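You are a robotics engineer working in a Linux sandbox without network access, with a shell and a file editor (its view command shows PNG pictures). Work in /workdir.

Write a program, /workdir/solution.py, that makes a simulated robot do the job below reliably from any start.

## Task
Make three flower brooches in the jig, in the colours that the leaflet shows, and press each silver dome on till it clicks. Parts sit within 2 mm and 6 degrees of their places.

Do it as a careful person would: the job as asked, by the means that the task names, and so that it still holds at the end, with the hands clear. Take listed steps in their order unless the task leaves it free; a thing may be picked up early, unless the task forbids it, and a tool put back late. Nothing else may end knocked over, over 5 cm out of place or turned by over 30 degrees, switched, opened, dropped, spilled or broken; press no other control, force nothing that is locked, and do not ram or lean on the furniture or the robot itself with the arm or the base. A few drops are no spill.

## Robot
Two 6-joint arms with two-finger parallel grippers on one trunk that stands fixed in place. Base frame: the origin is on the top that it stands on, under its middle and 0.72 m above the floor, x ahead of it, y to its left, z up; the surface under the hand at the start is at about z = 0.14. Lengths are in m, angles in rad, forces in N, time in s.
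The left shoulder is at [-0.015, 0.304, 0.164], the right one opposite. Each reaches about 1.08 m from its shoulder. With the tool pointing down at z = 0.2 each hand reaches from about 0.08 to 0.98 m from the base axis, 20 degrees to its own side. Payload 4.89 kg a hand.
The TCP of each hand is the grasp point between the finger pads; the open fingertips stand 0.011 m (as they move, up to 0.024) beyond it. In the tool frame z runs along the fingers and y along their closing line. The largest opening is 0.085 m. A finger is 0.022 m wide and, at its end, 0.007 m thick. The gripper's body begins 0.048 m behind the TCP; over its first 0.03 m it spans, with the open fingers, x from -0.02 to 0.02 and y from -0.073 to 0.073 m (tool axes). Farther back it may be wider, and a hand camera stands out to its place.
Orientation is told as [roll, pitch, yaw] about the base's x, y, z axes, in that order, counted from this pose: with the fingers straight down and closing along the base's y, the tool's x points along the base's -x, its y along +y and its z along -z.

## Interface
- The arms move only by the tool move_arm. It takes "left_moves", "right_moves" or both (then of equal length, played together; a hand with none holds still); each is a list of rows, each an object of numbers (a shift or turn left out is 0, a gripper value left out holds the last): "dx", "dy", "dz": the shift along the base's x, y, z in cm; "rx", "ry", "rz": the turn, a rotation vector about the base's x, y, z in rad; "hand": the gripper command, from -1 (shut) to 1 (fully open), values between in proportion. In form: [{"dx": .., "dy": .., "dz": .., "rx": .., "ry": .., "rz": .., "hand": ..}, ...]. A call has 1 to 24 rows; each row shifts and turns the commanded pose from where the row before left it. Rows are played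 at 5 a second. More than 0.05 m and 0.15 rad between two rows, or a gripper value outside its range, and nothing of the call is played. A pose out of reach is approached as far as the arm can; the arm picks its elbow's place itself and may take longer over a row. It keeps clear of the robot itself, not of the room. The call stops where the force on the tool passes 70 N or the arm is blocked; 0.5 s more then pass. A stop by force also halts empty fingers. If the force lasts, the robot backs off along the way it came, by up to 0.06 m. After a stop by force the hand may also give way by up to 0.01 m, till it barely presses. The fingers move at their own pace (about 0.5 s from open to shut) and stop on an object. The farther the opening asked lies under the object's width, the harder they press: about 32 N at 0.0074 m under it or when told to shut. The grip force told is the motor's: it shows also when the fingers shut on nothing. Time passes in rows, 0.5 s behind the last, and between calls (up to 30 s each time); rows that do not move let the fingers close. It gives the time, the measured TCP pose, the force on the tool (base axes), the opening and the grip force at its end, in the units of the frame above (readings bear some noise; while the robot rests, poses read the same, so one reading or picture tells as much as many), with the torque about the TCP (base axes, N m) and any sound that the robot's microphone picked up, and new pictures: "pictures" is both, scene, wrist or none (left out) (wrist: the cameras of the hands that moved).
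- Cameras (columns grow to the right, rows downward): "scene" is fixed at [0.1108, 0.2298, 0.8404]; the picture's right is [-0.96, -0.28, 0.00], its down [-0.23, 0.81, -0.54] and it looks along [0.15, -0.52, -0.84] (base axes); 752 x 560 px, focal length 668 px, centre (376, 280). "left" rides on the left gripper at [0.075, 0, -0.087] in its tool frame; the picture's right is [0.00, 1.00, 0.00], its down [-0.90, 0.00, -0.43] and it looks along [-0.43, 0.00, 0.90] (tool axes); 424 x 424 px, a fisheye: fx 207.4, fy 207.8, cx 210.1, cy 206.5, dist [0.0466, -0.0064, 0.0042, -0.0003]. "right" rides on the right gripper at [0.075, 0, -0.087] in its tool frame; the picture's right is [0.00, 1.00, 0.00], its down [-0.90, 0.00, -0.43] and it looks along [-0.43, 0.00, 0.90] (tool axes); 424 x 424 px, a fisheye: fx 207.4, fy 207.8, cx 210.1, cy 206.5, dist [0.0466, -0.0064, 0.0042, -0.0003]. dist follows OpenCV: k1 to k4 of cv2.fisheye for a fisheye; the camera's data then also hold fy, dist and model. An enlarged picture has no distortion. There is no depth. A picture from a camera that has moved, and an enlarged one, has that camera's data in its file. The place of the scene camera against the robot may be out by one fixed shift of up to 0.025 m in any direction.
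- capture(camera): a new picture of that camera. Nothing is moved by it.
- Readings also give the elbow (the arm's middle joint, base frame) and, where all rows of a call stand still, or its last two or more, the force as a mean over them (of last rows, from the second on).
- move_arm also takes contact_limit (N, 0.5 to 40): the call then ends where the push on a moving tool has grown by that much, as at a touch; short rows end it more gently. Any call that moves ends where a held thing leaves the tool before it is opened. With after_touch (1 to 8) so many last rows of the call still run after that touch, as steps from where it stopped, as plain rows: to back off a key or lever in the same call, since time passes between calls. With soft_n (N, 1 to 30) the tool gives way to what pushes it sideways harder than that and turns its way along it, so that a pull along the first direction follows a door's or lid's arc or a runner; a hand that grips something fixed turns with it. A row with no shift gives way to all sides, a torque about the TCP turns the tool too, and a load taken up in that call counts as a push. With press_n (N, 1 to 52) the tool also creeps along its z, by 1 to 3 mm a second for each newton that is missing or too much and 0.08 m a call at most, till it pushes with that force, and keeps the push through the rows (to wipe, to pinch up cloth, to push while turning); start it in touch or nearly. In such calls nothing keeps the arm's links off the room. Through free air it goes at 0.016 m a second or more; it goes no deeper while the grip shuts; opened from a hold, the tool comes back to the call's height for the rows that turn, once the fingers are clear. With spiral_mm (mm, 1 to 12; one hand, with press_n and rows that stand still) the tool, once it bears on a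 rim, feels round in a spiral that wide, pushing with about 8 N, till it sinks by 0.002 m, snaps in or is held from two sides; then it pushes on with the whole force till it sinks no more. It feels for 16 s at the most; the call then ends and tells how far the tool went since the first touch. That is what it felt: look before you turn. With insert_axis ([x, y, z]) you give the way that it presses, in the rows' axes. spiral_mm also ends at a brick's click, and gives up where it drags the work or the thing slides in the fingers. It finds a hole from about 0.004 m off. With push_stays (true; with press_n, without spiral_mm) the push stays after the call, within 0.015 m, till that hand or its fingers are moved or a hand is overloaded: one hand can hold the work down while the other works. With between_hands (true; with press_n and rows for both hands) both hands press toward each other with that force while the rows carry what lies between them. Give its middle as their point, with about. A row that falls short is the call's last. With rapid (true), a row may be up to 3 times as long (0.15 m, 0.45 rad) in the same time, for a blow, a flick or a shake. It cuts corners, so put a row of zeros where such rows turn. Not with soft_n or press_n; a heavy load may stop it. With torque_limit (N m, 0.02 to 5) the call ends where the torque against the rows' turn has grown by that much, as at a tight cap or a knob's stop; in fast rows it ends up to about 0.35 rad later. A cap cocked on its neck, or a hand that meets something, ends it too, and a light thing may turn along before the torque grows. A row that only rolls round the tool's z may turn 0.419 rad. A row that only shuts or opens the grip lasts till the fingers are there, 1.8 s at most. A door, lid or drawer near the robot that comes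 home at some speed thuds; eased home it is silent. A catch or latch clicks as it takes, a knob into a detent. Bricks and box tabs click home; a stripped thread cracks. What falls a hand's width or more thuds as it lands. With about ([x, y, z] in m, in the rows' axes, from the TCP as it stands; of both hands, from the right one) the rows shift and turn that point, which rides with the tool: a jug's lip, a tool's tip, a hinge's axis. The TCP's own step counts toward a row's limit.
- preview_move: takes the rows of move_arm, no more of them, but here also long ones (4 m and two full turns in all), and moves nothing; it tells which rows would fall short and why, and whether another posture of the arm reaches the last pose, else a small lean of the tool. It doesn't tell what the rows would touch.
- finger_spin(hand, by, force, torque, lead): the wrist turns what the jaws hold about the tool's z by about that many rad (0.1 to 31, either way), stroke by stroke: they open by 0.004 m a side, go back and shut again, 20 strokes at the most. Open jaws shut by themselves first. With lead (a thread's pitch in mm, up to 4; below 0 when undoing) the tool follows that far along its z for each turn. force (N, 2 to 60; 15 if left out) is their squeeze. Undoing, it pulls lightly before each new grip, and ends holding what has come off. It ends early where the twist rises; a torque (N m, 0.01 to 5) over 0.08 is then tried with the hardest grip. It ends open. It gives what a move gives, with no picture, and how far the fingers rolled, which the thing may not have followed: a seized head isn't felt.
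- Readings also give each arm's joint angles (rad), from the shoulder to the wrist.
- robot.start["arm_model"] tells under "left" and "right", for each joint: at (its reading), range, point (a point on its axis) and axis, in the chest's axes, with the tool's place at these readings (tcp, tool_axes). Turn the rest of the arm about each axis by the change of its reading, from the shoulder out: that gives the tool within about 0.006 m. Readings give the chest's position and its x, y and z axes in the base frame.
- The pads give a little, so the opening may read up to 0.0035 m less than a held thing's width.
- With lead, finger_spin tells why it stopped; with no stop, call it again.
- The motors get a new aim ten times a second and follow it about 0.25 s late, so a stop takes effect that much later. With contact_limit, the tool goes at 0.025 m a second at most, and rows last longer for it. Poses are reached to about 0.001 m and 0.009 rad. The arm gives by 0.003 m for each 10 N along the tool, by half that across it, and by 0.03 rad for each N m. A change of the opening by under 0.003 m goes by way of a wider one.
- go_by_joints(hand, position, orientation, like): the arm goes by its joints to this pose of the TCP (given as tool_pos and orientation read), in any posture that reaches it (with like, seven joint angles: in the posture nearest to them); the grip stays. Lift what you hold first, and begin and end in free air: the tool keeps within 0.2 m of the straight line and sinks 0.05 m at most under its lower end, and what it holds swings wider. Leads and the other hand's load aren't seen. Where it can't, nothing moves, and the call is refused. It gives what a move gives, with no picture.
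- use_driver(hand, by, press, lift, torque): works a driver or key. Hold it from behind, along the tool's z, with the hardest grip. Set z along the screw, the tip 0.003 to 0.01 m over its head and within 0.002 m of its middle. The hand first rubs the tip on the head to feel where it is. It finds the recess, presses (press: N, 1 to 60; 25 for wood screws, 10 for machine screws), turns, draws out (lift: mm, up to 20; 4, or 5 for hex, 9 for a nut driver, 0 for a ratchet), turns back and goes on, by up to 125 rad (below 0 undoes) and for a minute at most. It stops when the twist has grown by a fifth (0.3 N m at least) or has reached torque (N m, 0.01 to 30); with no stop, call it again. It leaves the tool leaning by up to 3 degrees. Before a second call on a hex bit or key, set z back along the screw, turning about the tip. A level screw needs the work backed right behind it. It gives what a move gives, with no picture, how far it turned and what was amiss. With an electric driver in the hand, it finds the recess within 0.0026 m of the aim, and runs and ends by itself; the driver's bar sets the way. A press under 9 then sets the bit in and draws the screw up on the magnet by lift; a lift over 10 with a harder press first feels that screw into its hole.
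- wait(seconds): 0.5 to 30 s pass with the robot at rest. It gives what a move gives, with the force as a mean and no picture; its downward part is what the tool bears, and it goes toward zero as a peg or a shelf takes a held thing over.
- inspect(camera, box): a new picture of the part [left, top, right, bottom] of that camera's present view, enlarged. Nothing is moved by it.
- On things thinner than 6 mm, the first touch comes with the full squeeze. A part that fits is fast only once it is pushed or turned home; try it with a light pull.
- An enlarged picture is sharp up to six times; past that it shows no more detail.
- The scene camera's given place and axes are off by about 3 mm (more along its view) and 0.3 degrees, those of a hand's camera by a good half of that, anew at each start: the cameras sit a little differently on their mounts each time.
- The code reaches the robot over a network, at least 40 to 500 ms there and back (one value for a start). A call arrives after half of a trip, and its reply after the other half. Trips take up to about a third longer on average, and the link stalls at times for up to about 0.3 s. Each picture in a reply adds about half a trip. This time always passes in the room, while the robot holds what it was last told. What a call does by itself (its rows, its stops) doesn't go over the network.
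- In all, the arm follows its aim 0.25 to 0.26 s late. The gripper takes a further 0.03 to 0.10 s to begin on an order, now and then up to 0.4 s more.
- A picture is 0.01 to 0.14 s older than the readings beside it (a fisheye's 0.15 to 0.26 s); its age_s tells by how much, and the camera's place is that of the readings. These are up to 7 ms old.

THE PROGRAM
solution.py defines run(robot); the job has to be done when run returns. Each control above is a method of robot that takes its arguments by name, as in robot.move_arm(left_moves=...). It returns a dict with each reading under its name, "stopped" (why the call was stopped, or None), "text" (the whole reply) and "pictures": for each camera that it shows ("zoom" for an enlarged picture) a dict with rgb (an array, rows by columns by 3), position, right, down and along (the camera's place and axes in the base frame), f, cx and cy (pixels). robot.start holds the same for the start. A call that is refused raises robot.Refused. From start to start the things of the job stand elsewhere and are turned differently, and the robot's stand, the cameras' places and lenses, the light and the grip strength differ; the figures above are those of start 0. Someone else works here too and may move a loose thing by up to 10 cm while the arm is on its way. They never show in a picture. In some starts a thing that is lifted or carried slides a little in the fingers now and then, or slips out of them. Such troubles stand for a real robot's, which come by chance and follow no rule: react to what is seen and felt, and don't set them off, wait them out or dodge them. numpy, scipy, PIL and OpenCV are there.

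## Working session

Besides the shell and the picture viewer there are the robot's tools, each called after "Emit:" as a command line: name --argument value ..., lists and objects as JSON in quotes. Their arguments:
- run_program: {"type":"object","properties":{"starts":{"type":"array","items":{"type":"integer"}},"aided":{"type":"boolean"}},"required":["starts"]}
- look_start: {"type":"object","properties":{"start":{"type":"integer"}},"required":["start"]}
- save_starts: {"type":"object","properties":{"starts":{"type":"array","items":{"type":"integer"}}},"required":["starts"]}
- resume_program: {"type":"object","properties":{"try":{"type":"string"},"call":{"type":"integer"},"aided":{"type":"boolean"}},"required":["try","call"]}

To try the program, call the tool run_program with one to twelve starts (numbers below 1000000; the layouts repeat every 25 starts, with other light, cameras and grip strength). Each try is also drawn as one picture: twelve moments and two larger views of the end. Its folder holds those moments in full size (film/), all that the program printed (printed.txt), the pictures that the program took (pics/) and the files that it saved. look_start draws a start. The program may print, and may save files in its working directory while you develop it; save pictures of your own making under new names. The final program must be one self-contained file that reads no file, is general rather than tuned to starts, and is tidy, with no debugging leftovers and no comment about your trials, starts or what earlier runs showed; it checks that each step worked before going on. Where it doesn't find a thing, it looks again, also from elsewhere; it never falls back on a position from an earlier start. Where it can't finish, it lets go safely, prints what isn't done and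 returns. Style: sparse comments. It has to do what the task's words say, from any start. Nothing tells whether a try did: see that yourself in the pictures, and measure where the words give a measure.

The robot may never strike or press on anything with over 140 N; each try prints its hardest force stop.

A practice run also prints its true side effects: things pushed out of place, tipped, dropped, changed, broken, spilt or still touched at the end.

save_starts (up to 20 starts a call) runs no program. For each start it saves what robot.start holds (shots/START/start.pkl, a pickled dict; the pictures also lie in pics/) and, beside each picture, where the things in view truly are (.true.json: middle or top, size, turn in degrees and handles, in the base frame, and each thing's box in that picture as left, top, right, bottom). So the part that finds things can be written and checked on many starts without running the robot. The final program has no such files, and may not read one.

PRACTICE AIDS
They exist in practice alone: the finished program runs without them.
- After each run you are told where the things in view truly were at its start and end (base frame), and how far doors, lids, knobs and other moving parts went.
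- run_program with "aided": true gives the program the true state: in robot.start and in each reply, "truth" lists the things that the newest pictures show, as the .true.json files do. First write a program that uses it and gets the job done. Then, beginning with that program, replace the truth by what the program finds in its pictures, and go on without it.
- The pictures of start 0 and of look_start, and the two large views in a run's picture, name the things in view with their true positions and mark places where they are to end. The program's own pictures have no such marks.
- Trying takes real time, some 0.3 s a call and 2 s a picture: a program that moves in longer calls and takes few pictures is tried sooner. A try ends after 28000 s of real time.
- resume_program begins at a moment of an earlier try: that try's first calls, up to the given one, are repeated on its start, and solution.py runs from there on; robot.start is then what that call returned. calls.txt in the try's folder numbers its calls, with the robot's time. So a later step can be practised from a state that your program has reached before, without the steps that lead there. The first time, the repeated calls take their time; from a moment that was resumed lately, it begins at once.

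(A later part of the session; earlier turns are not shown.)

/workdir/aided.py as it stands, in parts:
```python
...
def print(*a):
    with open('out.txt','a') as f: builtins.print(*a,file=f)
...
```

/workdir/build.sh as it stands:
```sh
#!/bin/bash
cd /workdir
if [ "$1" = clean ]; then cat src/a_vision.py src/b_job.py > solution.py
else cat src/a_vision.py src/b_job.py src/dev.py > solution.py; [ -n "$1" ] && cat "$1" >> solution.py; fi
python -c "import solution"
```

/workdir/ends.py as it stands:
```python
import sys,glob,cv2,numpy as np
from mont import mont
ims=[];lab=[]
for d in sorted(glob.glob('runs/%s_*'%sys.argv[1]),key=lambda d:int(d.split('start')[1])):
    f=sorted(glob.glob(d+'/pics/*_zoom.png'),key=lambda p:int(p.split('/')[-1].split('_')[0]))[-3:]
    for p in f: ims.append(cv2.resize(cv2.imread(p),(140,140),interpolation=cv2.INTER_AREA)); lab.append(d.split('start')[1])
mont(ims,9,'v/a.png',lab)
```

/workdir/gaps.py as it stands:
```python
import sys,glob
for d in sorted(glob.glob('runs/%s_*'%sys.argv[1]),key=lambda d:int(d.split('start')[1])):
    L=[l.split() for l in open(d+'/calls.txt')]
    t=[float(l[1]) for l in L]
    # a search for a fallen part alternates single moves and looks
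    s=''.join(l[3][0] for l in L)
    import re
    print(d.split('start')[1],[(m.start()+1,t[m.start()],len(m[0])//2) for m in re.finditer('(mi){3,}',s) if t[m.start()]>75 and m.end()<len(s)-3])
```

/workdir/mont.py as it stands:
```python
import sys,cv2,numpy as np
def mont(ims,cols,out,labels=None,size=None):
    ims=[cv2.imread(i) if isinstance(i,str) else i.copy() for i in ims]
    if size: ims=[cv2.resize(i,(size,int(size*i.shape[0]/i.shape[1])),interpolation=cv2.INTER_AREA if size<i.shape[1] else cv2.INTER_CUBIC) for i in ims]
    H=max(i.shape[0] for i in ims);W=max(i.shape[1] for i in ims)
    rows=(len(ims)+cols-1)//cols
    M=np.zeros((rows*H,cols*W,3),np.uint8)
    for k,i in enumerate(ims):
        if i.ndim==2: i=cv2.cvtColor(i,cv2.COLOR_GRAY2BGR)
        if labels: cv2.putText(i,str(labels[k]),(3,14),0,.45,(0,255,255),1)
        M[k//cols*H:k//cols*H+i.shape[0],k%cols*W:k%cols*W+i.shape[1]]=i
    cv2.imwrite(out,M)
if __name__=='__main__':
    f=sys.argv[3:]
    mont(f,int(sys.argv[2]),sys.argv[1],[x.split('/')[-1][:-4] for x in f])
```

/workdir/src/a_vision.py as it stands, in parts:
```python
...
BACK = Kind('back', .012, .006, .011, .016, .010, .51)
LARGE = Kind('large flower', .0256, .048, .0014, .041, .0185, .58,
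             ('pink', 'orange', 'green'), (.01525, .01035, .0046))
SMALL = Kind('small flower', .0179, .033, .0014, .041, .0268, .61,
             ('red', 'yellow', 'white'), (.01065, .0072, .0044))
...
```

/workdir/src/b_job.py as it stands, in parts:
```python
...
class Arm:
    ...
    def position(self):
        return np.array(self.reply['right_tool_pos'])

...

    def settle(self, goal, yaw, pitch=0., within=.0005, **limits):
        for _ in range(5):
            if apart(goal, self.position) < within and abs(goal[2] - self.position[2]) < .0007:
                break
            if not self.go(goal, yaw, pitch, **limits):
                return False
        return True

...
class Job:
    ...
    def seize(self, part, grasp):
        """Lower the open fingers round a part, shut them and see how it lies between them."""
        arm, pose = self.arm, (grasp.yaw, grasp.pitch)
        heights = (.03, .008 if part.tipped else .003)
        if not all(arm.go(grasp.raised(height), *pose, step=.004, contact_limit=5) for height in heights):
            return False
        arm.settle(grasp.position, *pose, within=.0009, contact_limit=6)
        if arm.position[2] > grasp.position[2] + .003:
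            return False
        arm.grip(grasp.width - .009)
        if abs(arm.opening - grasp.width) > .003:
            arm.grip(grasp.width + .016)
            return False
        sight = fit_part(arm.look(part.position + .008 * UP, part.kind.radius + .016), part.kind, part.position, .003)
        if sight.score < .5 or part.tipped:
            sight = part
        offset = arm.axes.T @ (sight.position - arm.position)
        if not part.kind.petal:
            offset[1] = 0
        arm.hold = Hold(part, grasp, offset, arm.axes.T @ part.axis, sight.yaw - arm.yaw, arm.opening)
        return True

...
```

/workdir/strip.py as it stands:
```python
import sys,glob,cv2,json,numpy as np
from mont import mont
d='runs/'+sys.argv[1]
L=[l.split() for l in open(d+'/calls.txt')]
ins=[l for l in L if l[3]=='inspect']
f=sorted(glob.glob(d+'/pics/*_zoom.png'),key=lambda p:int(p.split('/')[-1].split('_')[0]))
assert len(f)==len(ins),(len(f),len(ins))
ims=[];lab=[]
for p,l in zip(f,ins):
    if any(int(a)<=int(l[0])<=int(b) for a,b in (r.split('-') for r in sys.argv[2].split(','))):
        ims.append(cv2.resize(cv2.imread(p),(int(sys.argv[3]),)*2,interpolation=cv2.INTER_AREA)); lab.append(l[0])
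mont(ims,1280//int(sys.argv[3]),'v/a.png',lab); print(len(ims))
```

View /workdir/v/a.png

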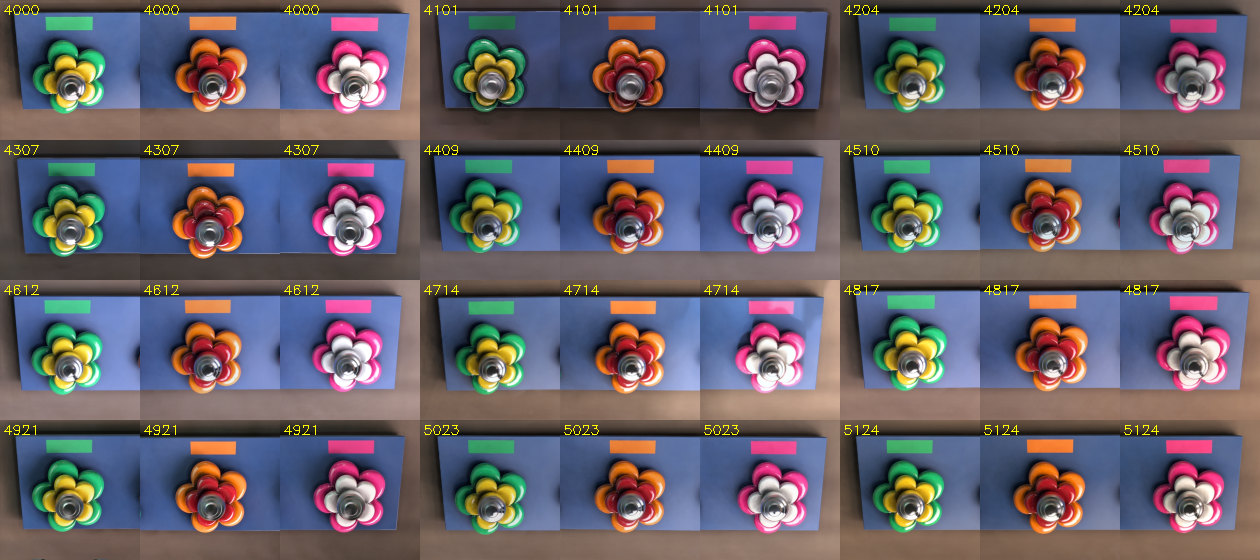

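```bash
cd /workdir && python - <<'E'
L=[l.split() for l in open('runs/034_start5023/calls.txt')]
t=[0]+[float(l[1]) for l in L]
s=''
for i,l in enumerate(L):
    if i<61 and l[3]=='inspect': continue
    if l[3][0]=='p': s+='\n%s:'%l[0]
    s+=' i' if l[3][0]=='i' else (' %.1f'%(t[i+1]-t[i]) if l[3][0]=='m' else '')
print(s)
E
cat > solution.py <<'E'
def run(robot):
    print([l for l in robot.start['text'].split('\n') if 'stop' in l])
E
```

```text
 3.2 1.9 2.3 2.3 2.1 2.3 2.0 3.4 3.1 2.4 5.4 1.8 2.7 3.1
62: 1.2 2.0 4.1 i 2.3 2.0 0.8 1.0 i 1.3 1.0 1.3 0.8 i 2.2 1.8 1.6 0.8 1.0 1.1 0.8 i
85: 1.0 1.4 4.1 i 2.5 1.9 0.8 1.0 i 1.3 1.2 1.3 0.8 i 2.0 0.7 0.8 0.8 1.7 0.8 0.7 1.6 1.5 0.8 1.4 1.1 0.8 i
114: 1.0 2.9 4.8 i 2.5 2.1 0.8 0.8 1.0 i 1.4 1.8 2.4 2.5 1.0 1.4
131: 1.0 1.8 i 2.3 2.0 0.8 0.7 0.8 1.0 i 1.2 2.4 0.8 i 2.2 0.8 2.0 1.4 0.8 1.1 1.0 1.2 0.8 i
156: 1.2 2.2 4.1 i 2.3 2.0 0.8 1.5 i 1.3 1.3 2.6 0.7 i 2.1 0.7 1.8 5.1 0.7 1.0 1.3 0.8 i
180: 0.9 2.4 4.2 i 2.3 2.0 0.8 1.5 i 1.4 0.8 2.3 0.8 i 2.0 0.8 2.0 4.9 0.7 0.8 0.8 0.9 1.2 0.8 i
206: 0.9 3.4 i 2.3 2.0 0.8 1.0 i 1.3 1.0 2.3 2.8 1.0 1.4
221: 1.3 1.4 i 2.3 2.0 0.8 0.9 i 1.4 3.4 0.8 i 1.7 0.8 0.7 0.8 0.9 0.7 2.0 4.2 1.9 1.1 1.8 i 0.9 0.8 1.1 2.0 0.8 1.7 i 0.8 1.0 1.2 0.8 i
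258: 1.0 2.1 4.2 i 2.2 2.0 0.8 0.8 1.4 i 1.3 1.0 1.6 0.7 i 2.0 0.8 0.9 0.7 0.8 0.8 1.9 3.0 0.7 0.8 1.0 0.9 0.8 i
288: 0.9 1.2 i 2.3 2.2 0.7 0.8 1.5 i 1.2 1.2 0.8 i 2.4 1.9 3.3 0.8 1.0 1.0 1.5 i
310: 0.8 2.1 4.3 i 2.5 2.2 0.7 1.5 i 1.2 3.0 2.3 2.8 0.9 1.4
326: 0.8 1.6 i 2.3 2.0 0.7 1.5 i 1.3 2.3 0.7 i 1.9 0.7 0.8 1.8 3.7 0.8 0.7 1.0 1.0 0.7 i
350: 1.0 2.0 i 2.3 2.0 0.8 1.1 i 1.2 1.4 0.8 i 2.0 0.8 0.7 2.2 2.5 0.8 1.0 1.0 0.7 i
373: 1.0 1.4 4.1 i 2.3 2.0 0.8 0.7 0.8 1.0 i 1.3 1.0 1.9 0.8 i 2.5 0.9 1.5 2.8 0.8 1.0 0.9 0.8 i
399: 1.0 2.5 4.1 i 2.3 2.0 0.8 0.9 i 1.3 1.3 2.4 0.8 i 1.9 0.7 0.8 2.0 3.1 0.8 0.9 1.0 0.8 i 1.0 0.8 1.2 2.0 0.7 0.8 0.8 1.4 i 0.9 1.0 1.1 0.8 i 1.5 i 1.0 i 1.1 i 1.1 1.8
```

```bash
cd /workdir && cat > solution.py <<'E'
def run(robot):
    print([l for l in robot.start['text'].split('\n') if not l.startswith(('left', 'chest', 'right_joint', 'right_elbow'))])
    robot.inspect(camera='right', box=[130, 150, 290, 310])
E
python strip.py 034_start5023 224-257 210
```

```text
6
```

View /workdir/v/a.png

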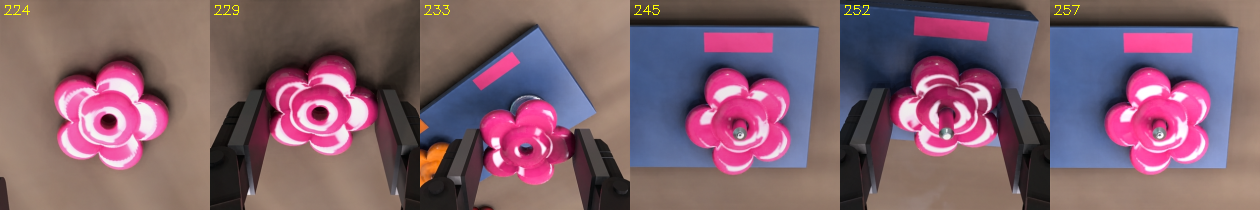

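Emit:
resume_program --try "034_start5023" --call 241

```text
start 5023: the program ran to its end; ended at 279 s after 1 calls; force stops 1, the hardest at 70 N; side effects: fb large0 is still touched; picture: runs/035_start5023/film.png
truly, at the start (base frame, m): brooch back middle [0.454, -0.361, 0.016], turned 68.0 degrees; large flower button middle [0.172, -0.195, 0.004], turned -122.0 degrees; small flower button middle [0.217, -0.473, 0.004], turned -179.0 degrees; brooch back middle [0.47, -0.236, 0.016], turned -80.0 degrees; large flower button middle [0.375, -0.019, 0.004], turned -100.0 degrees; small flower button middle [0.402, -0.281, 0.004], turned 37.0 degrees; brooch back middle [0.148, -0.3, 0.016], turned -26.0 degrees; large flower button middle [0.26, 0.03, 0.004], turned 35.0 degrees; small flower button middle [0.43, -0.484, 0.004], turned 43.0 degrees; centre dome middle [0.344, -0.441, 0.006], turned -27.0 degrees; centre dome middle [0.453, -0.428, 0.006], turned -37.0 degrees; centre dome middle [0.408, 0.042, 0.006], turned -21.0 degrees; thumb nut middle [0.41, 0.1, 0.008], turned -180.0 degrees; thumb nut middle [0.335, 0.1, 0.008], turned -180.0 degrees; press spindle middle [0.425, 0.195, 0.044], turned -180.0 degrees; die ring middle [0.255, 0.105, 0.011], turned -90.0 degrees
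truly, at the end (base frame, m): brooch back middle [0.334, -0.33, 0.026], turned 57.0 degrees; large flower button middle [0.334, -0.178, 0.023], turned 131.0 degrees; small flower button middle [0.217, -0.473, 0.004], turned -179.0 degrees; brooch back middle [0.334, -0.256, 0.026], turned -104.0 degrees; large flower button middle [0.333, -0.256, 0.023], turned -162.0 degrees; small flower button middle [0.402, -0.281, 0.004], turned 37.0 degrees; brooch back middle [0.335, -0.179, 0.025], turned -79.0 degrees; large flower button middle [0.335, -0.33, 0.023], turned -19.0 degrees; small flower button middle [0.43, -0.484, 0.004], turned 43.0 degrees; centre dome middle [0.344, -0.441, 0.006], turned -27.0 degrees; centre dome middle [0.453, -0.428, 0.006], turned -37.0 degrees; centre dome middle [0.408, 0.042, 0.006], turned -21.0 degrees; brooch jig middle [0.327, -0.255, 0.008], turned -90.0 degrees; thumb nut middle [0.335, 0.1, 0.008], turned -180.0 degrees; brooch leaflet middle [0.619, -0.255, 0.133], turned -90.0 degrees; thumb nut middle [0.41, 0.1, 0.008], turned -180.0 degrees
['t: 279.1', 'right_tool_pos: [0.3362, -0.1798, 0.0494]', 'right_orientation: [0.002, 0.002, -0.628]', 'right_ft_force: [-0.6, -0.5, 3.1]', 'right_ft_torque: [-0.08, 0.04, 0.0]', 'right_grip_width: 0.0398', 'right_finger_force: 1.0', "right joints allow a turn about the tool's z of: [2.094, -4.014]", 'stops so far: 1, the hardest at 70 N', 'stopped in row 18 (right hand): the force on the tool passed its limit at 70 N (the readings are from after the stop); the commanded pose is now the measured one']
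```

```bash
cd /workdir && python strip.py 034_start4307 155-171,216-232,238-254 128 && cp v/a.png v/b.png && python strip.py 034_start4714 325-378 128 && cp v/a.png v/c.png && python strip.py 026_start226 172-192 128 && cp v/a.png v/d.png && python strip.py 026_start432 432-448 128 && python -c "
import cv2,numpy as np
cv2.imwrite('v/a.png',np.vstack([cv2.imread('v/%s.png'%k) for k in 'bcda']))"
```

```text
12
12
7
4
```

View /workdir/v/a.png

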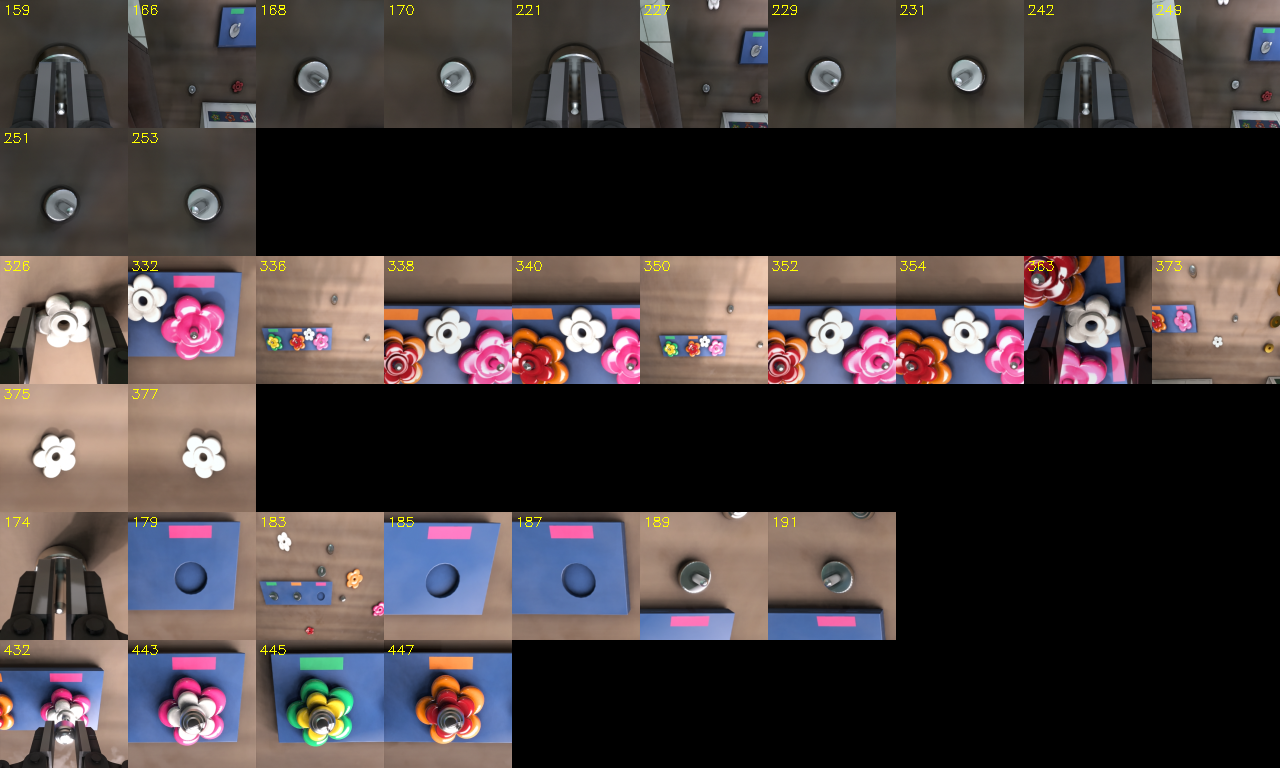

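```bash
cd /workdir && cp src/b_job.py old/b_job_034.py && sed -i "s/.0256, .048, .0014,/.0256, .048, .001,/; s/.0179, .033, .0014,/.0179, .033, .001,/" src/a_vision.py && python - <<'E'
p='src/b_job.py'
s=open(p).read()
for a,b in (("def settle(self, goal, yaw, pitch=0., within=.0005, **limits):","def settle(self, goal, yaw, pitch=0., within=.0005, level=.0007, **limits):"),
 ("abs(goal[2] - self.position[2]) < .0007:","abs(goal[2] - self.position[2]) < level:"),
 ("arm.settle(grasp.position, *pose, within=.0009, contact_limit=6)","arm.settle(grasp.position, *pose, within=.0009, level=.0004, contact_limit=6)")):
    assert s.count(a)==1; s=s.replace(a,b)
open(p,'w').write(s)
E
./build.sh clean && cp solution.py old/solution_clean_036.py && diff solution.py old/solution_clean_034.py | grep '^<'; md5sum solution.py
```

```text
< LARGE = Kind('large flower', .0256, .048, .001, .041, .0185, .58,
< SMALL = Kind('small flower', .0179, .033, .001, .041, .0268, .61,
<     def settle(self, goal, yaw, pitch=0., within=.0005, level=.0007, **limits):
<             if apart(goal, self.position) < within and abs(goal[2] - self.position[2]) < level:
<         arm.settle(grasp.position, *pose, within=.0009, level=.0004, contact_limit=6)
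cd1794766d1992d947b2b25289b53ecd  solution.py
```

Emit:
run_program --starts '[6015,6123,6202,6305,6406,6508,6613,6716,6818,6919,7020,7122]'

```text
start 6015: the program ran to its end; ended at 629 s after 415 calls; force stops 0; side effects: none; picture: runs/036_start6015/film.png
truly, at the start (base frame, m): brooch back middle [0.191, -0.27, 0.016], turned 140.0 degrees; large flower button middle [0.445, -0.054, 0.004], turned -49.0 degrees; small flower button middle [0.438, -0.473, 0.004], turned 83.0 degrees; brooch back middle [0.41, -0.316, 0.016], turned 83.0 degrees; large flower button middle [0.46, -0.247, 0.004], turned 43.0 degrees; small flower button middle [0.381, -0.513, 0.004], turned -78.0 degrees; brooch back middle [0.186, -0.174, 0.016], turned 94.0 degrees; large flower button middle [0.262, -0.095, 0.004], turned -108.0 degrees; small flower button middle [0.293, -0.442, 0.004], turned -126.0 degrees; centre dome middle [0.261, -0.213, 0.006], turned -147.0 degrees; centre dome middle [0.324, 0.029, 0.006], turned -34.0 degrees; centre dome middle [0.434, -0.369, 0.006], turned 8.0 degrees; thumb nut middle [0.41, 0.1, 0.008], turned -180.0 degrees; thumb nut middle [0.335, 0.1, 0.008], turned -180.0 degrees; brooch jig middle [0.327, -0.255, 0.008], turned -90.0 degrees; press spindle middle [0.425, 0.195, 0.044], turned -180.0 degrees
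truly, at the end (base frame, m): brooch back middle [0.335, -0.179, 0.026], turned 84.0 degrees; large flower button middle [0.335, -0.18, 0.023], turned -90.0 degrees; small flower button middle [0.334, -0.179, 0.031], turned 127.0 degrees; brooch back middle [0.334, -0.33, 0.026], turned 67.0 degrees; large flower button middle [0.334, -0.255, 0.023], turned 54.0 degrees; small flower button middle [0.334, -0.256, 0.031], turned -19.0 degrees; brooch back middle [0.334, -0.256, 0.026], turned 34.0 degrees; large flower button middle [0.333, -0.33, 0.023], turned -163.0 degrees; small flower button middle [0.334, -0.331, 0.031], turned -92.0 degrees; centre dome middle [0.334, -0.256, 0.041], turned -174.0 degrees; centre dome middle [0.335, -0.179, 0.041], turned -79.0 degrees; centre dome middle [0.334, -0.33, 0.041], turned 0.0 degrees; brooch jig middle [0.327, -0.255, 0.008], turned -90.0 degrees; brooch leaflet middle [0.616, -0.257, 0.133], turned -91.0 degrees; press bridge middle [0.42, 0.525, 0.01], turned -90.0 degrees; ram plate middle [0.335, 0.525, 0.006], turned -90.0 degrees

start 6123: the program ran to its end; ended at 669 s after 495 calls; force stops 0; side effects: none; picture: runs/036_start6123/film.png
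truly, at the start (base frame, m): brooch back middle [0.454, -0.361, 0.016], turned 68.0 degrees; large flower button middle [0.172, -0.195, 0.004], turned -122.0 degrees; small flower button middle [0.217, -0.473, 0.004], turned -179.0 degrees; brooch back middle [0.47, -0.236, 0.016], turned -80.0 degrees; large flower button middle [0.375, -0.019, 0.004], turned -100.0 degrees; small flower button middle [0.402, -0.281, 0.004], turned 37.0 degrees; brooch back middle [0.148, -0.3, 0.016], turned -26.0 degrees; large flower button middle [0.26, 0.03, 0.004], turned 35.0 degrees; small flower button middle [0.43, -0.484, 0.004], turned 43.0 degrees; centre dome middle [0.344, -0.441, 0.006], turned -27.0 degrees; centre dome middle [0.453, -0.428, 0.006], turned -37.0 degrees; centre dome middle [0.408, 0.042, 0.006], turned -21.0 degrees; top chest drawer middle [0.473, -0.87, 0.014], slid to 0.0 (shut 0.0, open 0.313); brooch leaflet middle [0.619, -0.255, 0.133], turned -90.0 degrees; hand vacuum middle [0.63, -0.869, 0.216], turned -86.0 degrees; thumb nut middle [0.41, 0.1, 0.008], turned -180.0 degrees
truly, at the end (base frame, m): brooch back middle [0.334, -0.33, 0.026], turned 61.0 degrees; large flower button middle [0.332, -0.18, 0.023], turned -162.0 degrees; small flower button middle [0.333, -0.18, 0.031], turned -160.0 degrees; brooch back middle [0.334, -0.255, 0.026], turned -85.0 degrees; large flower button middle [0.333, -0.255, 0.023], turned -164.0 degrees; small flower button middle [0.334, -0.254, 0.031], turned 54.0 degrees; brooch back middle [0.334, -0.18, 0.026], turned -85.0 degrees; large flower button middle [0.334, -0.331, 0.023], turned -91.0 degrees; small flower button middle [0.334, -0.329, 0.031], turned 54.0 degrees; centre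 dome middle [0.334, -0.33, 0.041], turned -22.0 degrees; centre dome middle [0.334, -0.255, 0.041], turned -36.0 degrees; centre dome middle [0.334, -0.18, 0.041], turned -75.0 degrees; brooch jig middle [0.327, -0.255, 0.008], turned -90.0 degrees; brooch leaflet middle [0.619, -0.255, 0.133], turned -90.0 degrees; press bridge middle [0.42, 0.525, 0.01], turned -90.0 degrees; ram plate middle [0.335, 0.525, 0.006], turned -90.0 degrees
truly, parts that move: top chest drawer slides from 0 (shut) to 313 (open) mm: 0 at the start, 0 to 0 on the way, 0 at the end

start 6202: the program ran to its end; ended at 675 s after 494 calls; force stops 0; side effects: none; picture: runs/036_start6202/film.png
truly, at the start (base frame, m): brooch back middle [0.312, -0.144, 0.016], turned -31.0 degrees; large flower button middle [0.416, -0.221, 0.004], turned 19.0 degrees; small flower button middle [0.17, -0.387, 0.004], turned 4.0 degrees; brooch back middle [0.166, -0.136, 0.016], turned 177.0 degrees; large flower button middle [0.445, -0.107, 0.004], turned -178.0 degrees; small flower button middle [0.327, -0.555, 0.004], turned -176.0 degrees; brooch back middle [0.141, -0.184, 0.016], turned -36.0 degrees; large flower button middle [0.139, -0.311, 0.004], turned 70.0 degrees; small flower button middle [0.209, -0.577, 0.004], turned -176.0 degrees; centre dome middle [0.423, -0.353, 0.006], turned -156.0 degrees; centre dome middle [0.476, -0.19, 0.006], turned -73.0 degrees; centre dome middle [0.217, -0.49, 0.006], turned -13.0 degrees; press spindle middle [0.425, 0.095, 0.044], turned 180.0 degrees; thumb nut middle [0.41, 0.0, 0.008], turned 180.0 degrees; spindle block middle [0.425, 0.095, 0.02], turned -90.0 degrees; thumb nut middle [0.335, 0.0, 0.008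], turned 180.0 degrees
truly, at the end (base frame, m): brooch back middle [0.335, -0.431, 0.026], turned -80.0 degrees; large flower button middle [0.335, -0.281, 0.023], turned -18.0 degrees; small flower button middle [0.335, -0.281, 0.031], turned -15.0 degrees; brooch back middle [0.334, -0.281, 0.026], turned 103.0 degrees; large flower button middle [0.333, -0.355, 0.023], turned -163.0 degrees; small flower button middle [0.333, -0.355, 0.031], turned -165.0 degrees; brooch back middle [0.333, -0.355, 0.026], turned -110.0 degrees; large flower button middle [0.336, -0.43, 0.023], turned 52.0 degrees; small flower button middle [0.335, -0.432, 0.031], turned -92.0 degrees; centre dome middle [0.335, -0.431, 0.041], turned -166.0 degrees; centre dome middle [0.334, -0.281, 0.041], turned -103.0 degrees; centre dome middle [0.333, -0.355, 0.041], turned 7.0 degrees; brooch jig middle [0.327, -0.355, 0.008], turned -90.0 degrees; brooch leaflet middle [0.611, -0.32, 0.133], turned -92.0 degrees; press bridge middle [0.42, 0.425, 0.01], turned -90.0 degrees; ram plate middle [0.335, 0.425, 0.006], turned -90.0 degrees

start 6305: the program ran to its end; ended at 545 s after 466 calls; force stops 0; side effects: none; picture: runs/036_start6305/film.png
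truly, at the start (base frame, m): brooch back middle [0.184, -0.01, 0.016], turned 72.0 degrees; large flower button middle [0.357, -0.021, 0.004], turned 80.0 degrees; small flower button middle [0.403, -0.473, 0.004], turned -94.0 degrees; brooch back middle [0.308, -0.089, 0.016], turned 18.0 degrees; large flower button middle [0.448, -0.35, 0.004], turned 145.0 degrees; small flower button middle [0.238, -0.356, 0.004], turned 53.0 degrees; brooch back middle [0.238, -0.202, 0.016], turned 42.0 degrees; large flower button middle [0.225, -0.13, 0.004], turned -107.0 degrees; small flower button middle [0.278, -0.428, 0.004], turned 63.0 degrees; centre dome middle [0.451, -0.058, 0.006], turned -94.0 degrees; centre dome middle [0.207, -0.256, 0.006], turned -80.0 degrees; centre dome middle [0.446, -0.215, 0.006], turned 123.0 degrees; brooch leaflet middle [0.614, -0.181, 0.133], turned -89.0 degrees; thumb nut middle [0.41, 0.1, 0.008], turned 180.0 degrees; press spindle middle [0.425, 0.195, 0.044], turned 180.0 degrees; thumb nut middle [0.335, 0.1, 0.008], turned 180.0 degrees
truly, at the end (base frame, m): brooch back middle [0.334, -0.181, 0.026], turned -1.0 degrees; large flower button middle [0.335, -0.181, 0.023], turned -17.0 degrees; small flower button middle [0.333, -0.181, 0.031], turned -89.0 degrees; brooch back middle [0.333, -0.256, 0.026], turned -36.0 degrees; large flower button middle [0.332, -0.255, 0.023], turned 125.0 degrees; small flower button middle [0.334, -0.256, 0.031], turned -19.0 degrees; brooch back middle [0.333, -0.331, 0.026], turned -11.0 degrees; large flower button middle [0.332, -0.331, 0.023], turned -163.0 degrees; small flower button middle [0.334, -0.33, 0.031], turned 53.0 degrees; centre dome middle [0.334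, -0.181, 0.041], turned -128.0 degrees; centre dome middle [0.333, -0.256, 0.041], turned -134.0 degrees; centre dome middle [0.333, -0.331, 0.041], turned 98.0 degrees; brooch jig middle [0.327, -0.255, 0.008], turned -90.0 degrees; brooch leaflet middle [0.614, -0.181, 0.133], turned -89.0 degrees; press bridge middle [0.42, 0.525, 0.01], turned -90.0 degrees; ram plate middle [0.335, 0.525, 0.006], turned -90.0 degrees

start 6406: the program ran to its end; ended at 842 s after 574 calls; force stops 0; side effects: none; picture: runs/036_start6406/film.png
truly, at the start (base frame, m): brooch back middle [0.303, -0.083, 0.016], turned 60.0 degrees; large flower button middle [0.432, -0.207, 0.004], turned 81.0 degrees; small flower button middle [0.309, -0.416, 0.004], turned -60.0 degrees; brooch back middle [0.215, -0.453, 0.016], turned 176.0 degrees; large flower button middle [0.438, -0.103, 0.004], turned -122.0 degrees; small flower button middle [0.465, -0.425, 0.004], turned 94.0 degrees; brooch back middle [0.054, -0.162, 0.016], turned 133.0 degrees; large flower button middle [0.315, -0.018, 0.004], turned 83.0 degrees; small flower button middle [0.249, -0.336, 0.004], turned 159.0 degrees; centre dome middle [0.207, -0.095, 0.006], turned 172.0 degrees; centre dome middle [0.361, -0.405, 0.006], turned -112.0 degrees; centre dome middle [0.449, -0.289, 0.006], turned -89.0 degrees; top chest drawer middle [0.473, -0.87, 0.014], slid to 0.0 (shut 0.0, open 0.313); brooch leaflet middle [0.621, -0.295, 0.133], turned -90.0 degrees; hand vacuum middle [0.63, -0.869, 0.216], turned -86.0 degrees; thumb nut middle [0.41, 0.1, 0.008], turned -180.0 degrees
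truly, at the end (base frame, m): brooch back middle [0.334, -0.256, 0.026], turned 11.0 degrees; large flower button middle [0.335, -0.18, 0.023], turned 58.0 degrees; small flower button middle [0.333, -0.181, 0.031], turned -88.0 degrees; brooch back middle [0.334, -0.329, 0.026], turned -146.0 degrees; large flower button middle [0.333, -0.256, 0.023], turned -162.0 degrees; small flower button middle [0.335, -0.255, 0.031], turned 54.0 degrees; large flower button middle [0.334, -0.328, 0.023], turned 56.0 degrees; small flower button middle [0.333, -0.329, 0.031], turned 127.0 degrees; centre dome middle [0.334, -0.18, 0.041], turned 106.0 degrees; centre dome middle [0.334, -0.329, 0.041], turned -109.0 degrees; centre dome middle [0.334, -0.256, 0.041], turned -106.0 degrees; brooch jig middle [0.327, -0.255, 0.008], turned -90.0 degrees; brooch leaflet middle [0.621, -0.295, 0.133], turned -90.0 degrees; press bridge middle [0.42, 0.525, 0.01], turned -90.0 degrees; ram plate middle [0.335, 0.525, 0.006], turned -90.0 degrees; die spring middle [0.25, 0.475, 0.026], turned -90.0 degrees
truly, parts that move: top chest drawer slides from 0 (shut) to 313 (open) mm: 0 at the start, 0 to 0 on the way, 0 at the end

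start 6508: the program ran to its end; ended at 839 s after 591 calls; force stops 0; side effects: none; picture: runs/036_start6508/film.png
truly, at the start (base frame, m): brooch back middle [0.246, -0.361, 0.016], turned -57.0 degrees; large flower button middle [0.567, -0.018, 0.004], turned 29.0 degrees; small flower button middle [0.3, -0.401, 0.004], turned 0.0 degrees; brooch back middle [0.363, -0.42, 0.016], turned 136.0 degrees; large flower button middle [0.423, -0.133, 0.004], turned -42.0 degrees; small flower button middle [0.219, -0.28, 0.004], turned -176.0 degrees; brooch back middle [0.106, -0.308, 0.016], turned 176.0 degrees; large flower button middle [0.326, -0.012, 0.004], turned -175.0 degrees; small flower button middle [0.213, -0.204, 0.004], turned -159.0 degrees; centre dome middle [0.421, -0.289, 0.006], turned -143.0 degrees; centre dome middle [0.427, -0.21, 0.006], turned -36.0 degrees; centre dome middle [0.104, -0.169, 0.006], turned -7.0 degrees; thumb nut middle [0.41, 0.1, 0.008], turned -180.0 degrees; press spindle middle [0.425, 0.195, 0.044], turned -180.0 degrees; top chest drawer middle [0.473, -0.87, 0.014], slid to 0.0 (shut 0.0, open 0.313); thumb nut middle [0.335, 0.1, 0.008], turned -180.0 degrees
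truly, at the end (base frame, m): brooch back middle [0.335, -0.256, 0.026], turned -80.0 degrees; large flower button middle [0.336, -0.18, 0.023], turned -18.0 degrees; small flower button middle [0.335, -0.18, 0.031], turned -18.0 degrees; brooch back middle [0.334, -0.329, 0.026], turned 139.0 degrees; large flower button middle [0.335, -0.257, 0.023], turned -90.0 degrees; small flower button middle [0.335, -0.255, 0.031], turned 126.0 degrees; brooch back middle [0.334, -0.18, 0.026], turned 101.0 degrees; large flower button middle [0.334, -0.329, 0.023], turned 126.0 degrees; small flower button middle [0.334, -0.329, 0.031], turned 125.0 degrees; centre dome middle [0.334, -0.329, 0.041], turned -164.0 degrees; centre dome middle [0.335, -0.256, 0.041], turned -72.0 degrees; centre dome middle [0.334, -0.18, 0.041], turned -89.0 degrees; brooch jig middle [0.327, -0.255, 0.008], turned -90.0 degrees; brooch leaflet middle [0.616, -0.3, 0.133], turned -92.0 degrees; press bridge middle [0.42, 0.525, 0.01], turned -90.0 degrees; ram plate middle [0.335, 0.525, 0.006], turned -90.0 degrees
truly, parts that move: top chest drawer slides from 0 (shut) to 313 (open) mm: 0 at the start, 0 to 0 on the way, 0 at the end

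start 6613: the program ran to its end; ended at 950 s after 571 calls; force stops 0; side effects: none; picture: runs/036_start6613/film.png
truly, at the start (base frame, m): brooch back middle [0.251, -0.322, 0.016], turned -79.0 degrees; large flower button middle [0.431, -0.191, 0.004], turned -4.0 degrees; small flower button middle [0.118, -0.214, 0.004], turned 64.0 degrees; brooch back middle [0.082, -0.314, 0.016], turned 162.0 degrees; large flower button middle [0.184, 0.028, 0.004], turned -110.0 degrees; small flower button middle [0.316, -0.49, 0.004], turned 85.0 degrees; brooch back middle [0.371, -0.412, 0.016], turned 17.0 degrees; large flower button middle [0.284, -0.026, 0.004], turned 136.0 degrees; small flower button middle [0.179, -0.51, 0.004], turned -127.0 degrees; centre dome middle [0.239, -0.229, 0.006], turned 60.0 degrees; centre dome middle [0.17, -0.231, 0.006], turned -76.0 degrees; centre dome middle [0.485, -0.036, 0.006], turned -2.0 degrees; top chest drawer middle [0.473, -0.87, 0.014], slid to 0.0 (shut 0.0, open 0.313); thumb nut middle [0.41, 0.1, 0.008], turned -180.0 degrees; thumb nut middle [0.335, 0.1, 0.008], turned -180.0 degrees; press spindle middle [0.425, 0.195, 0.044], turned -180.0 degrees
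truly, at the end (base frame, m): brooch back middle [0.334, -0.254, 0.026], turned -107.0 degrees; large flower button middle [0.335, -0.18, 0.023], turned -19.0 degrees; small flower button middle [0.334, -0.18, 0.031], turned 53.0 degrees; brooch back middle [0.334, -0.181, 0.026], turned 123.0 degrees; large flower button middle [0.333, -0.254, 0.023], turned 124.0 degrees; small flower button middle [0.334, -0.254, 0.031], turned 124.0 degrees; brooch back middle [0.334, -0.33, 0.026], turned 10.0 degrees; large flower button middle [0.334, -0.329, 0.023], turned 124.0 degrees; small flower button middle [0.334, -0.331, 0.031], turned -92.0 degrees; centre dome middle [0.334, -0.33, 0.041], turned 9.0 degrees; centre dome middle [0.334, -0.254, 0.041], turned -138.0 degrees; centre dome middle [0.334, -0.181, 0.041], turned -25.0 degrees; brooch jig middle [0.327, -0.255, 0.008], turned -90.0 degrees; brooch leaflet middle [0.62, -0.248, 0.133], turned -92.0 degrees; press bridge middle [0.42, 0.525, 0.01], turned -90.0 degrees; ram plate middle [0.335, 0.525, 0.006], turned -90.0 degrees
truly, parts that move: top chest drawer slides from 0 (shut) to 313 (open) mm: 0 at the start, 0 to 0 on the way, 0 at the end

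start 6716: the program ran to its end; ended at 590 s after 471 calls; force stops 0; side effects: none; picture: runs/036_start6716/film.png
truly, at the start (base frame, m): brooch back middle [0.173, -0.145, 0.016], turned -96.0 degrees; large flower button middle [0.346, -0.078, 0.004], turned -158.0 degrees; small flower button middle [0.246, -0.493, 0.004], turned -169.0 degrees; brooch back middle [0.484, -0.313, 0.016], turned 113.0 degrees; large flower button middle [0.46, -0.037, 0.004], turned -180.0 degrees; small flower button middle [0.162, -0.479, 0.004], turned 139.0 degrees; brooch back middle [0.339, -0.402, 0.016], turned -142.0 degrees; large flower button middle [0.234, -0.129, 0.004], turned 65.0 degrees; small flower button middle [0.198, -0.301, 0.004], turned 34.0 degrees; centre dome middle [0.391, -0.355, 0.006], turned -48.0 degrees; centre dome middle [0.422, -0.146, 0.006], turned -115.0 degrees; centre dome middle [0.18, -0.351, 0.006], turned -116.0 degrees; top chest drawer middle [0.473, -0.87, 0.014], slid to 0.0 (shut 0.0, open 0.313); hand vacuum middle [0.63, -0.869, 0.216], turned -86.0 degrees; thumb nut middle [0.41, 0.1, 0.008], turned -180.0 degrees; thumb nut middle [0.335, 0.1, 0.008], turned -180.0 degrees
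truly, at the end (base frame, m): brooch back middle [0.334, -0.179, 0.026], turned -169.0 degrees; large flower button middle [0.333, -0.179, 0.023], turned 125.0 degrees; small flower button middle [0.333, -0.18, 0.031], turned -163.0 degrees; brooch back middle [0.334, -0.255, 0.026], turned 104.0 degrees; large flower button middle [0.334, -0.254, 0.023], turned 126.0 degrees; small flower button middle [0.334, -0.255, 0.031], turned 125.0 degrees; brooch back middle [0.334, -0.329, 0.026], turned -148.0 degrees; large flower button middle [0.334, -0.328, 0.023], turned 54.0 degrees; small flower button middle [0.334, -0.329, 0.031], turned -18.0 degrees; centre dome middle [0.334, -0.329, 0.041], turned -62.0 degrees; centre dome middle [0.334, -0.255, 0.041], turned -153.0 degrees; centre dome middle [0.334, -0.179, 0.041], turned -149.0 degrees; brooch jig middle [0.327, -0.255, 0.008], turned -90.0 degrees; brooch leaflet middle [0.619, -0.255, 0.133], turned -90.0 degrees; press bridge middle [0.42, 0.525, 0.01], turned -90.0 degrees; ram plate middle [0.335, 0.525, 0.006], turned -90.0 degrees
truly, parts that move: top chest drawer slides from 0 (shut) to 313 (open) mm: 0 at the start, 0 to 0 on the way, 0 at the end

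start 6818: the program ran to its end; ended at 780 s after 541 calls; force stops 0; side effects: none; picture: runs/036_start6818/film.png
truly, at the start (base frame, m): brooch back middle [0.484, -0.244, 0.016], turned -73.0 degrees; large flower button middle [0.242, -0.097, 0.004], turned -168.0 degrees; small flower button middle [0.243, -0.467, 0.004], turned 75.0 degrees; brooch back middle [0.304, -0.002, 0.016], turned -14.0 degrees; large flower button middle [0.483, -0.409, 0.004], turned -25.0 degrees; small flower button middle [0.125, -0.315, 0.004], turned -8.0 degrees; brooch back middle [0.317, -0.42, 0.016], turned 89.0 degrees; large flower button middle [0.381, -0.04, 0.004], turned -8.0 degrees; small flower button middle [0.187, -0.346, 0.004], turned 60.0 degrees; centre dome middle [0.447, -0.061, 0.006], turned -102.0 degrees; centre dome middle [0.165, -0.455, 0.006], turned 90.0 degrees; centre dome middle [0.161, -0.257, 0.006], turned 133.0 degrees; top chest drawer middle [0.473, -0.87, 0.014], slid to 0.0 (shut 0.0, open 0.313); thumb nut middle [0.41, 0.1, 0.008], turned -180.0 degrees; thumb nut middle [0.335, 0.1, 0.008], turned -180.0 degrees; hand vacuum middle [0.63, -0.869, 0.216], turned -86.0 degrees
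truly, at the end (base frame, m): brooch back middle [0.335, -0.254, 0.026], turned -99.0 degrees; large flower button middle [0.334, -0.179, 0.023], turned 125.0 degrees; small flower button middle [0.335, -0.179, 0.031], turned 53.0 degrees; brooch back middle [0.334, -0.179, 0.026], turned -79.0 degrees; large flower button middle [0.336, -0.255, 0.023], turned -19.0 degrees; small flower button middle [0.334, -0.254, 0.031], turned 125.0 degrees; brooch back middle [0.334, -0.33, 0.026], turned 79.0 degrees; large flower button middle [0.335, -0.33, 0.023], turned -20.0 degrees; small flower button middle [0.334, -0.33, 0.031], turned -18.0 degrees; centre dome middle [0.335, -0.254, 0.041], turned -143.0 degrees; centre dome middle [0.334, -0.179, 0.041], turned 124.0 degrees; centre dome middle [0.334, -0.33, 0.041], turned 74.0 degrees; brooch jig middle [0.327, -0.255, 0.008], turned -90.0 degrees; press bridge middle [0.42, 0.525, 0.01], turned -90.0 degrees; brooch leaflet middle [0.629, -0.331, 0.133], turned -89.0 degrees; ram plate middle [0.335, 0.525, 0.006], turned -90.0 degrees
truly, parts that move: top chest drawer slides from 0 (shut) to 313 (open) mm: 0 at the start, 0 to 0 on the way, 0 at the end

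start 6919: the program ran to its end; ended at 549 s after 498 calls; force stops 0; side effects: none; picture: runs/036_start6919/film.png
truly, at the start (base frame, m): brooch back middle [0.417, -0.249, 0.016], turned 157.0 degrees; large flower button middle [0.236, -0.197, 0.004], turned 121.0 degrees; small flower button middle [0.174, -0.456, 0.004], turned 21.0 degrees; brooch back middle [0.25, -0.409, 0.016], turned -50.0 degrees; large flower button middle [0.38, 0.006, 0.004], turned -136.0 degrees; small flower button middle [0.212, -0.347, 0.004], turned -161.0 degrees; brooch back middle [0.427, -0.313, 0.016], turned 148.0 degrees; large flower button middle [0.21, 0.01, 0.004], turned -169.0 degrees; small flower button middle [0.449, -0.447, 0.004], turned 25.0 degrees; centre dome middle [0.407, -0.203, 0.006], turned -72.0 degrees; centre dome middle [0.22, -0.072, 0.006], turned 120.0 degrees; centre dome middle [0.428, -0.136, 0.006], turned -93.0 degrees; thumb nut middle [0.41, 0.1, 0.008], turned 180.0 degrees; brooch leaflet middle [0.626, -0.302, 0.133], turned -91.0 degrees; thumb nut middle [0.335, 0.1, 0.008], turned 180.0 degrees; press spindle middle [0.425, 0.195, 0.044], turned 180.0 degrees
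truly, at the end (base frame, m): brooch back middle [0.334, -0.255, 0.026], turned 122.0 degrees; large flower button middle [0.334, -0.179, 0.023], turned 54.0 degrees; small flower button middle [0.334, -0.179, 0.031], turned 54.0 degrees; brooch back middle [0.334, -0.18, 0.026], turned -55.0 degrees; large flower button middle [0.333, -0.254, 0.023], turned 123.0 degrees; small flower button middle [0.333, -0.254, 0.031], turned 125.0 degrees; brooch back middle [0.334, -0.331, 0.026], turned 125.0 degrees; large flower button middle [0.333, -0.33, 0.023], turned 125.0 degrees; small flower button middle [0.334, -0.33, 0.031], turned 54.0 degrees; centre dome middle [0.334, -0.331, 0.041], turned -105.0 degrees; centre dome middle [0.334, -0.18, 0.041], turned 56.0 degrees; centre dome middle [0.334, -0.255, 0.041], turned -132.0 degrees; brooch jig middle [0.327, -0.255, 0.008], turned -90.0 degrees; brooch leaflet middle [0.626, -0.302, 0.133], turned -91.0 degrees; press bridge middle [0.42, 0.525, 0.01], turned -90.0 degrees; ram plate middle [0.335, 0.525, 0.006], turned -90.0 degrees

start 7020: the program ran to its end; ended at 626 s after 416 calls; force stops 0; side effects: none; picture: runs/036_start7020/film.png
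truly, at the start (base frame, m): brooch back middle [0.344, -0.404, 0.016], turned 78.0 degrees; large flower button middle [0.236, 0.021, 0.004], turned -42.0 degrees; small flower button middle [0.254, -0.496, 0.004], turned -4.0 degrees; brooch back middle [0.208, -0.191, 0.016], turned 25.0 degrees; large flower button middle [0.313, 0.029, 0.004], turned 94.0 degrees; small flower button middle [0.429, -0.118, 0.004], turned -157.0 degrees; brooch back middle [0.235, -0.438, 0.016], turned 21.0 degrees; large flower button middle [0.417, -0.303, 0.004], turned 119.0 degrees; small flower button middle [0.453, -0.377, 0.004], turned -13.0 degrees; centre dome middle [0.221, -0.245, 0.006], turned 163.0 degrees; centre dome middle [0.177, -0.127, 0.006], turned -23.0 degrees; centre dome middle [0.333, -0.077, 0.006], turned 107.0 degrees; thumb nut middle [0.41, 0.1, 0.008], turned -180.0 degrees; thumb nut middle [0.335, 0.1, 0.008], turned -180.0 degrees; press spindle middle [0.425, 0.195, 0.044], turned -180.0 degrees; die ring middle [0.255, 0.105, 0.011], turned -90.0 degrees
truly, at the end (base frame, m): brooch back middle [0.333, -0.33, 0.026], turned 76.0 degrees; large flower button middle [0.334, -0.18, 0.023], turned -161.0 degrees; small flower button middle [0.335, -0.18, 0.031], turned -19.0 degrees; brooch back middle [0.333, -0.254, 0.026], turned -35.0 degrees; large flower button middle [0.334, -0.253, 0.023], turned 54.0 degrees; small flower button middle [0.333, -0.254, 0.031], turned -163.0 degrees; brooch back middle [0.335, -0.18, 0.026], turned 24.0 degrees; large flower button middle [0.333, -0.329, 0.023], turned 123.0 degrees; small flower button middle [0.334, -0.33, 0.031], turned -21.0 degrees; centre dome middle [0.333, -0.33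, 0.041], turned 108.0 degrees; centre dome middle [0.335, -0.18, 0.041], turned -94.0 degrees; centre dome middle [0.333, -0.254, 0.041], turned 55.0 degrees; brooch jig middle [0.327, -0.255, 0.008], turned -90.0 degrees; brooch leaflet middle [0.619, -0.255, 0.133], turned -90.0 degrees; press bridge middle [0.42, 0.525, 0.01], turned -90.0 degrees; ram plate middle [0.335, 0.525, 0.006], turned -90.0 degrees

start 7122: the program ran to its end; ended at 622 s after 525 calls; force stops 0; side effects: none; picture: runs/036_start7122/film.png
truly, at the start (base frame, m): brooch back middle [0.408, -0.268, 0.016], turned 22.0 degrees; large flower button middle [0.138, -0.297, 0.004], turned -91.0 degrees; small flower button middle [0.182, -0.579, 0.004], turned -134.0 degrees; brooch back middle [0.47, -0.228, 0.016], turned 98.0 degrees; large flower button middle [0.366, -0.088, 0.004], turned 4.0 degrees; small flower button middle [0.372, -0.634, 0.004], turned -98.0 degrees; brooch back middle [0.27, -0.524, 0.016], turned -87.0 degrees; large flower button middle [0.199, -0.092, 0.004], turned 128.0 degrees; small flower button middle [0.238, -0.34, 0.004], turned -4.0 degrees; centre dome middle [0.198, -0.26, 0.006], turned 170.0 degrees; centre dome middle [0.306, -0.614, 0.006], turned -69.0 degrees; centre dome middle [0.19, -0.412, 0.006], turned 56.0 degrees; press spindle middle [0.425, 0.095, 0.044], turned 180.0 degrees; thumb nut middle [0.41, 0.0, 0.008], turned 180.0 degrees; thumb nut middle [0.335, 0.0, 0.008], turned 180.0 degrees; upper die middle [0.33, 0.075, 0.017], turned -90.0 degrees
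truly, at the end (base frame, m): brooch back middle [0.333, -0.355, 0.026], turned -13.0 degrees; large flower button middle [0.333, -0.28, 0.023], turned -160.0 degrees; small flower button middle [0.334, -0.281, 0.031], turned -89.0 degrees; brooch back middle [0.334, -0.28, 0.026], turned 77.0 degrees; large flower button middle [0.333, -0.357, 0.023], turned -92.0 degrees; small flower button middle [0.333, -0.355, 0.031], turned -162.0 degrees; brooch back middle [0.334, -0.43, 0.026], turned -63.0 degrees; large flower button middle [0.335, -0.428, 0.023], turned 53.0 degrees; small flower button middle [0.335, -0.429, 0.031], turned -19.0 degrees; centre dome middle [0.333, -0.355, 0.041], turned 120.0 degrees; centre dome middle [0.334, -0.28, 0.041], turned 19.0 degrees; centre dome middle [0.334, -0.43, 0.041], turned 49.0 degrees; brooch jig middle [0.327, -0.355, 0.008], turned -90.0 degrees; brooch leaflet middle [0.628, -0.34, 0.133], turned -89.0 degrees; press bridge middle [0.42, 0.425, 0.01], turned -90.0 degrees; ram plate middle [0.335, 0.425, 0.006], turned -90.0 degrees
```

```bash
cd /workdir && md5sum solution.py runs/036_start6015/solution.py runs/036_start7122/solution.py && echo "printed:" && cat runs/036_*/printed.txt | head -5; python gaps.py 036 | tr '\n' ';'; echo; python ends.py 036
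```

```text
cd1794766d1992d947b2b25289b53ecd  solution.py
cd1794766d1992d947b2b25289b53ecd  runs/036_start6015/solution.py
cd1794766d1992d947b2b25289b53ecd  runs/036_start7122/solution.py
printed:
6015 [];6123 [(134, 160.3, 3), (235, 310.3, 3)];6202 [];6305 [];6406 [(98, 111.0, 21), (262, 419.2, 3)];6508 [(122, 132.2, 25), (217, 370.4, 3)];6613 [(158, 229.6, 13)];6716 [];6818 [(326, 450.6, 3)];6919 [];7020 [];7122 [];
```

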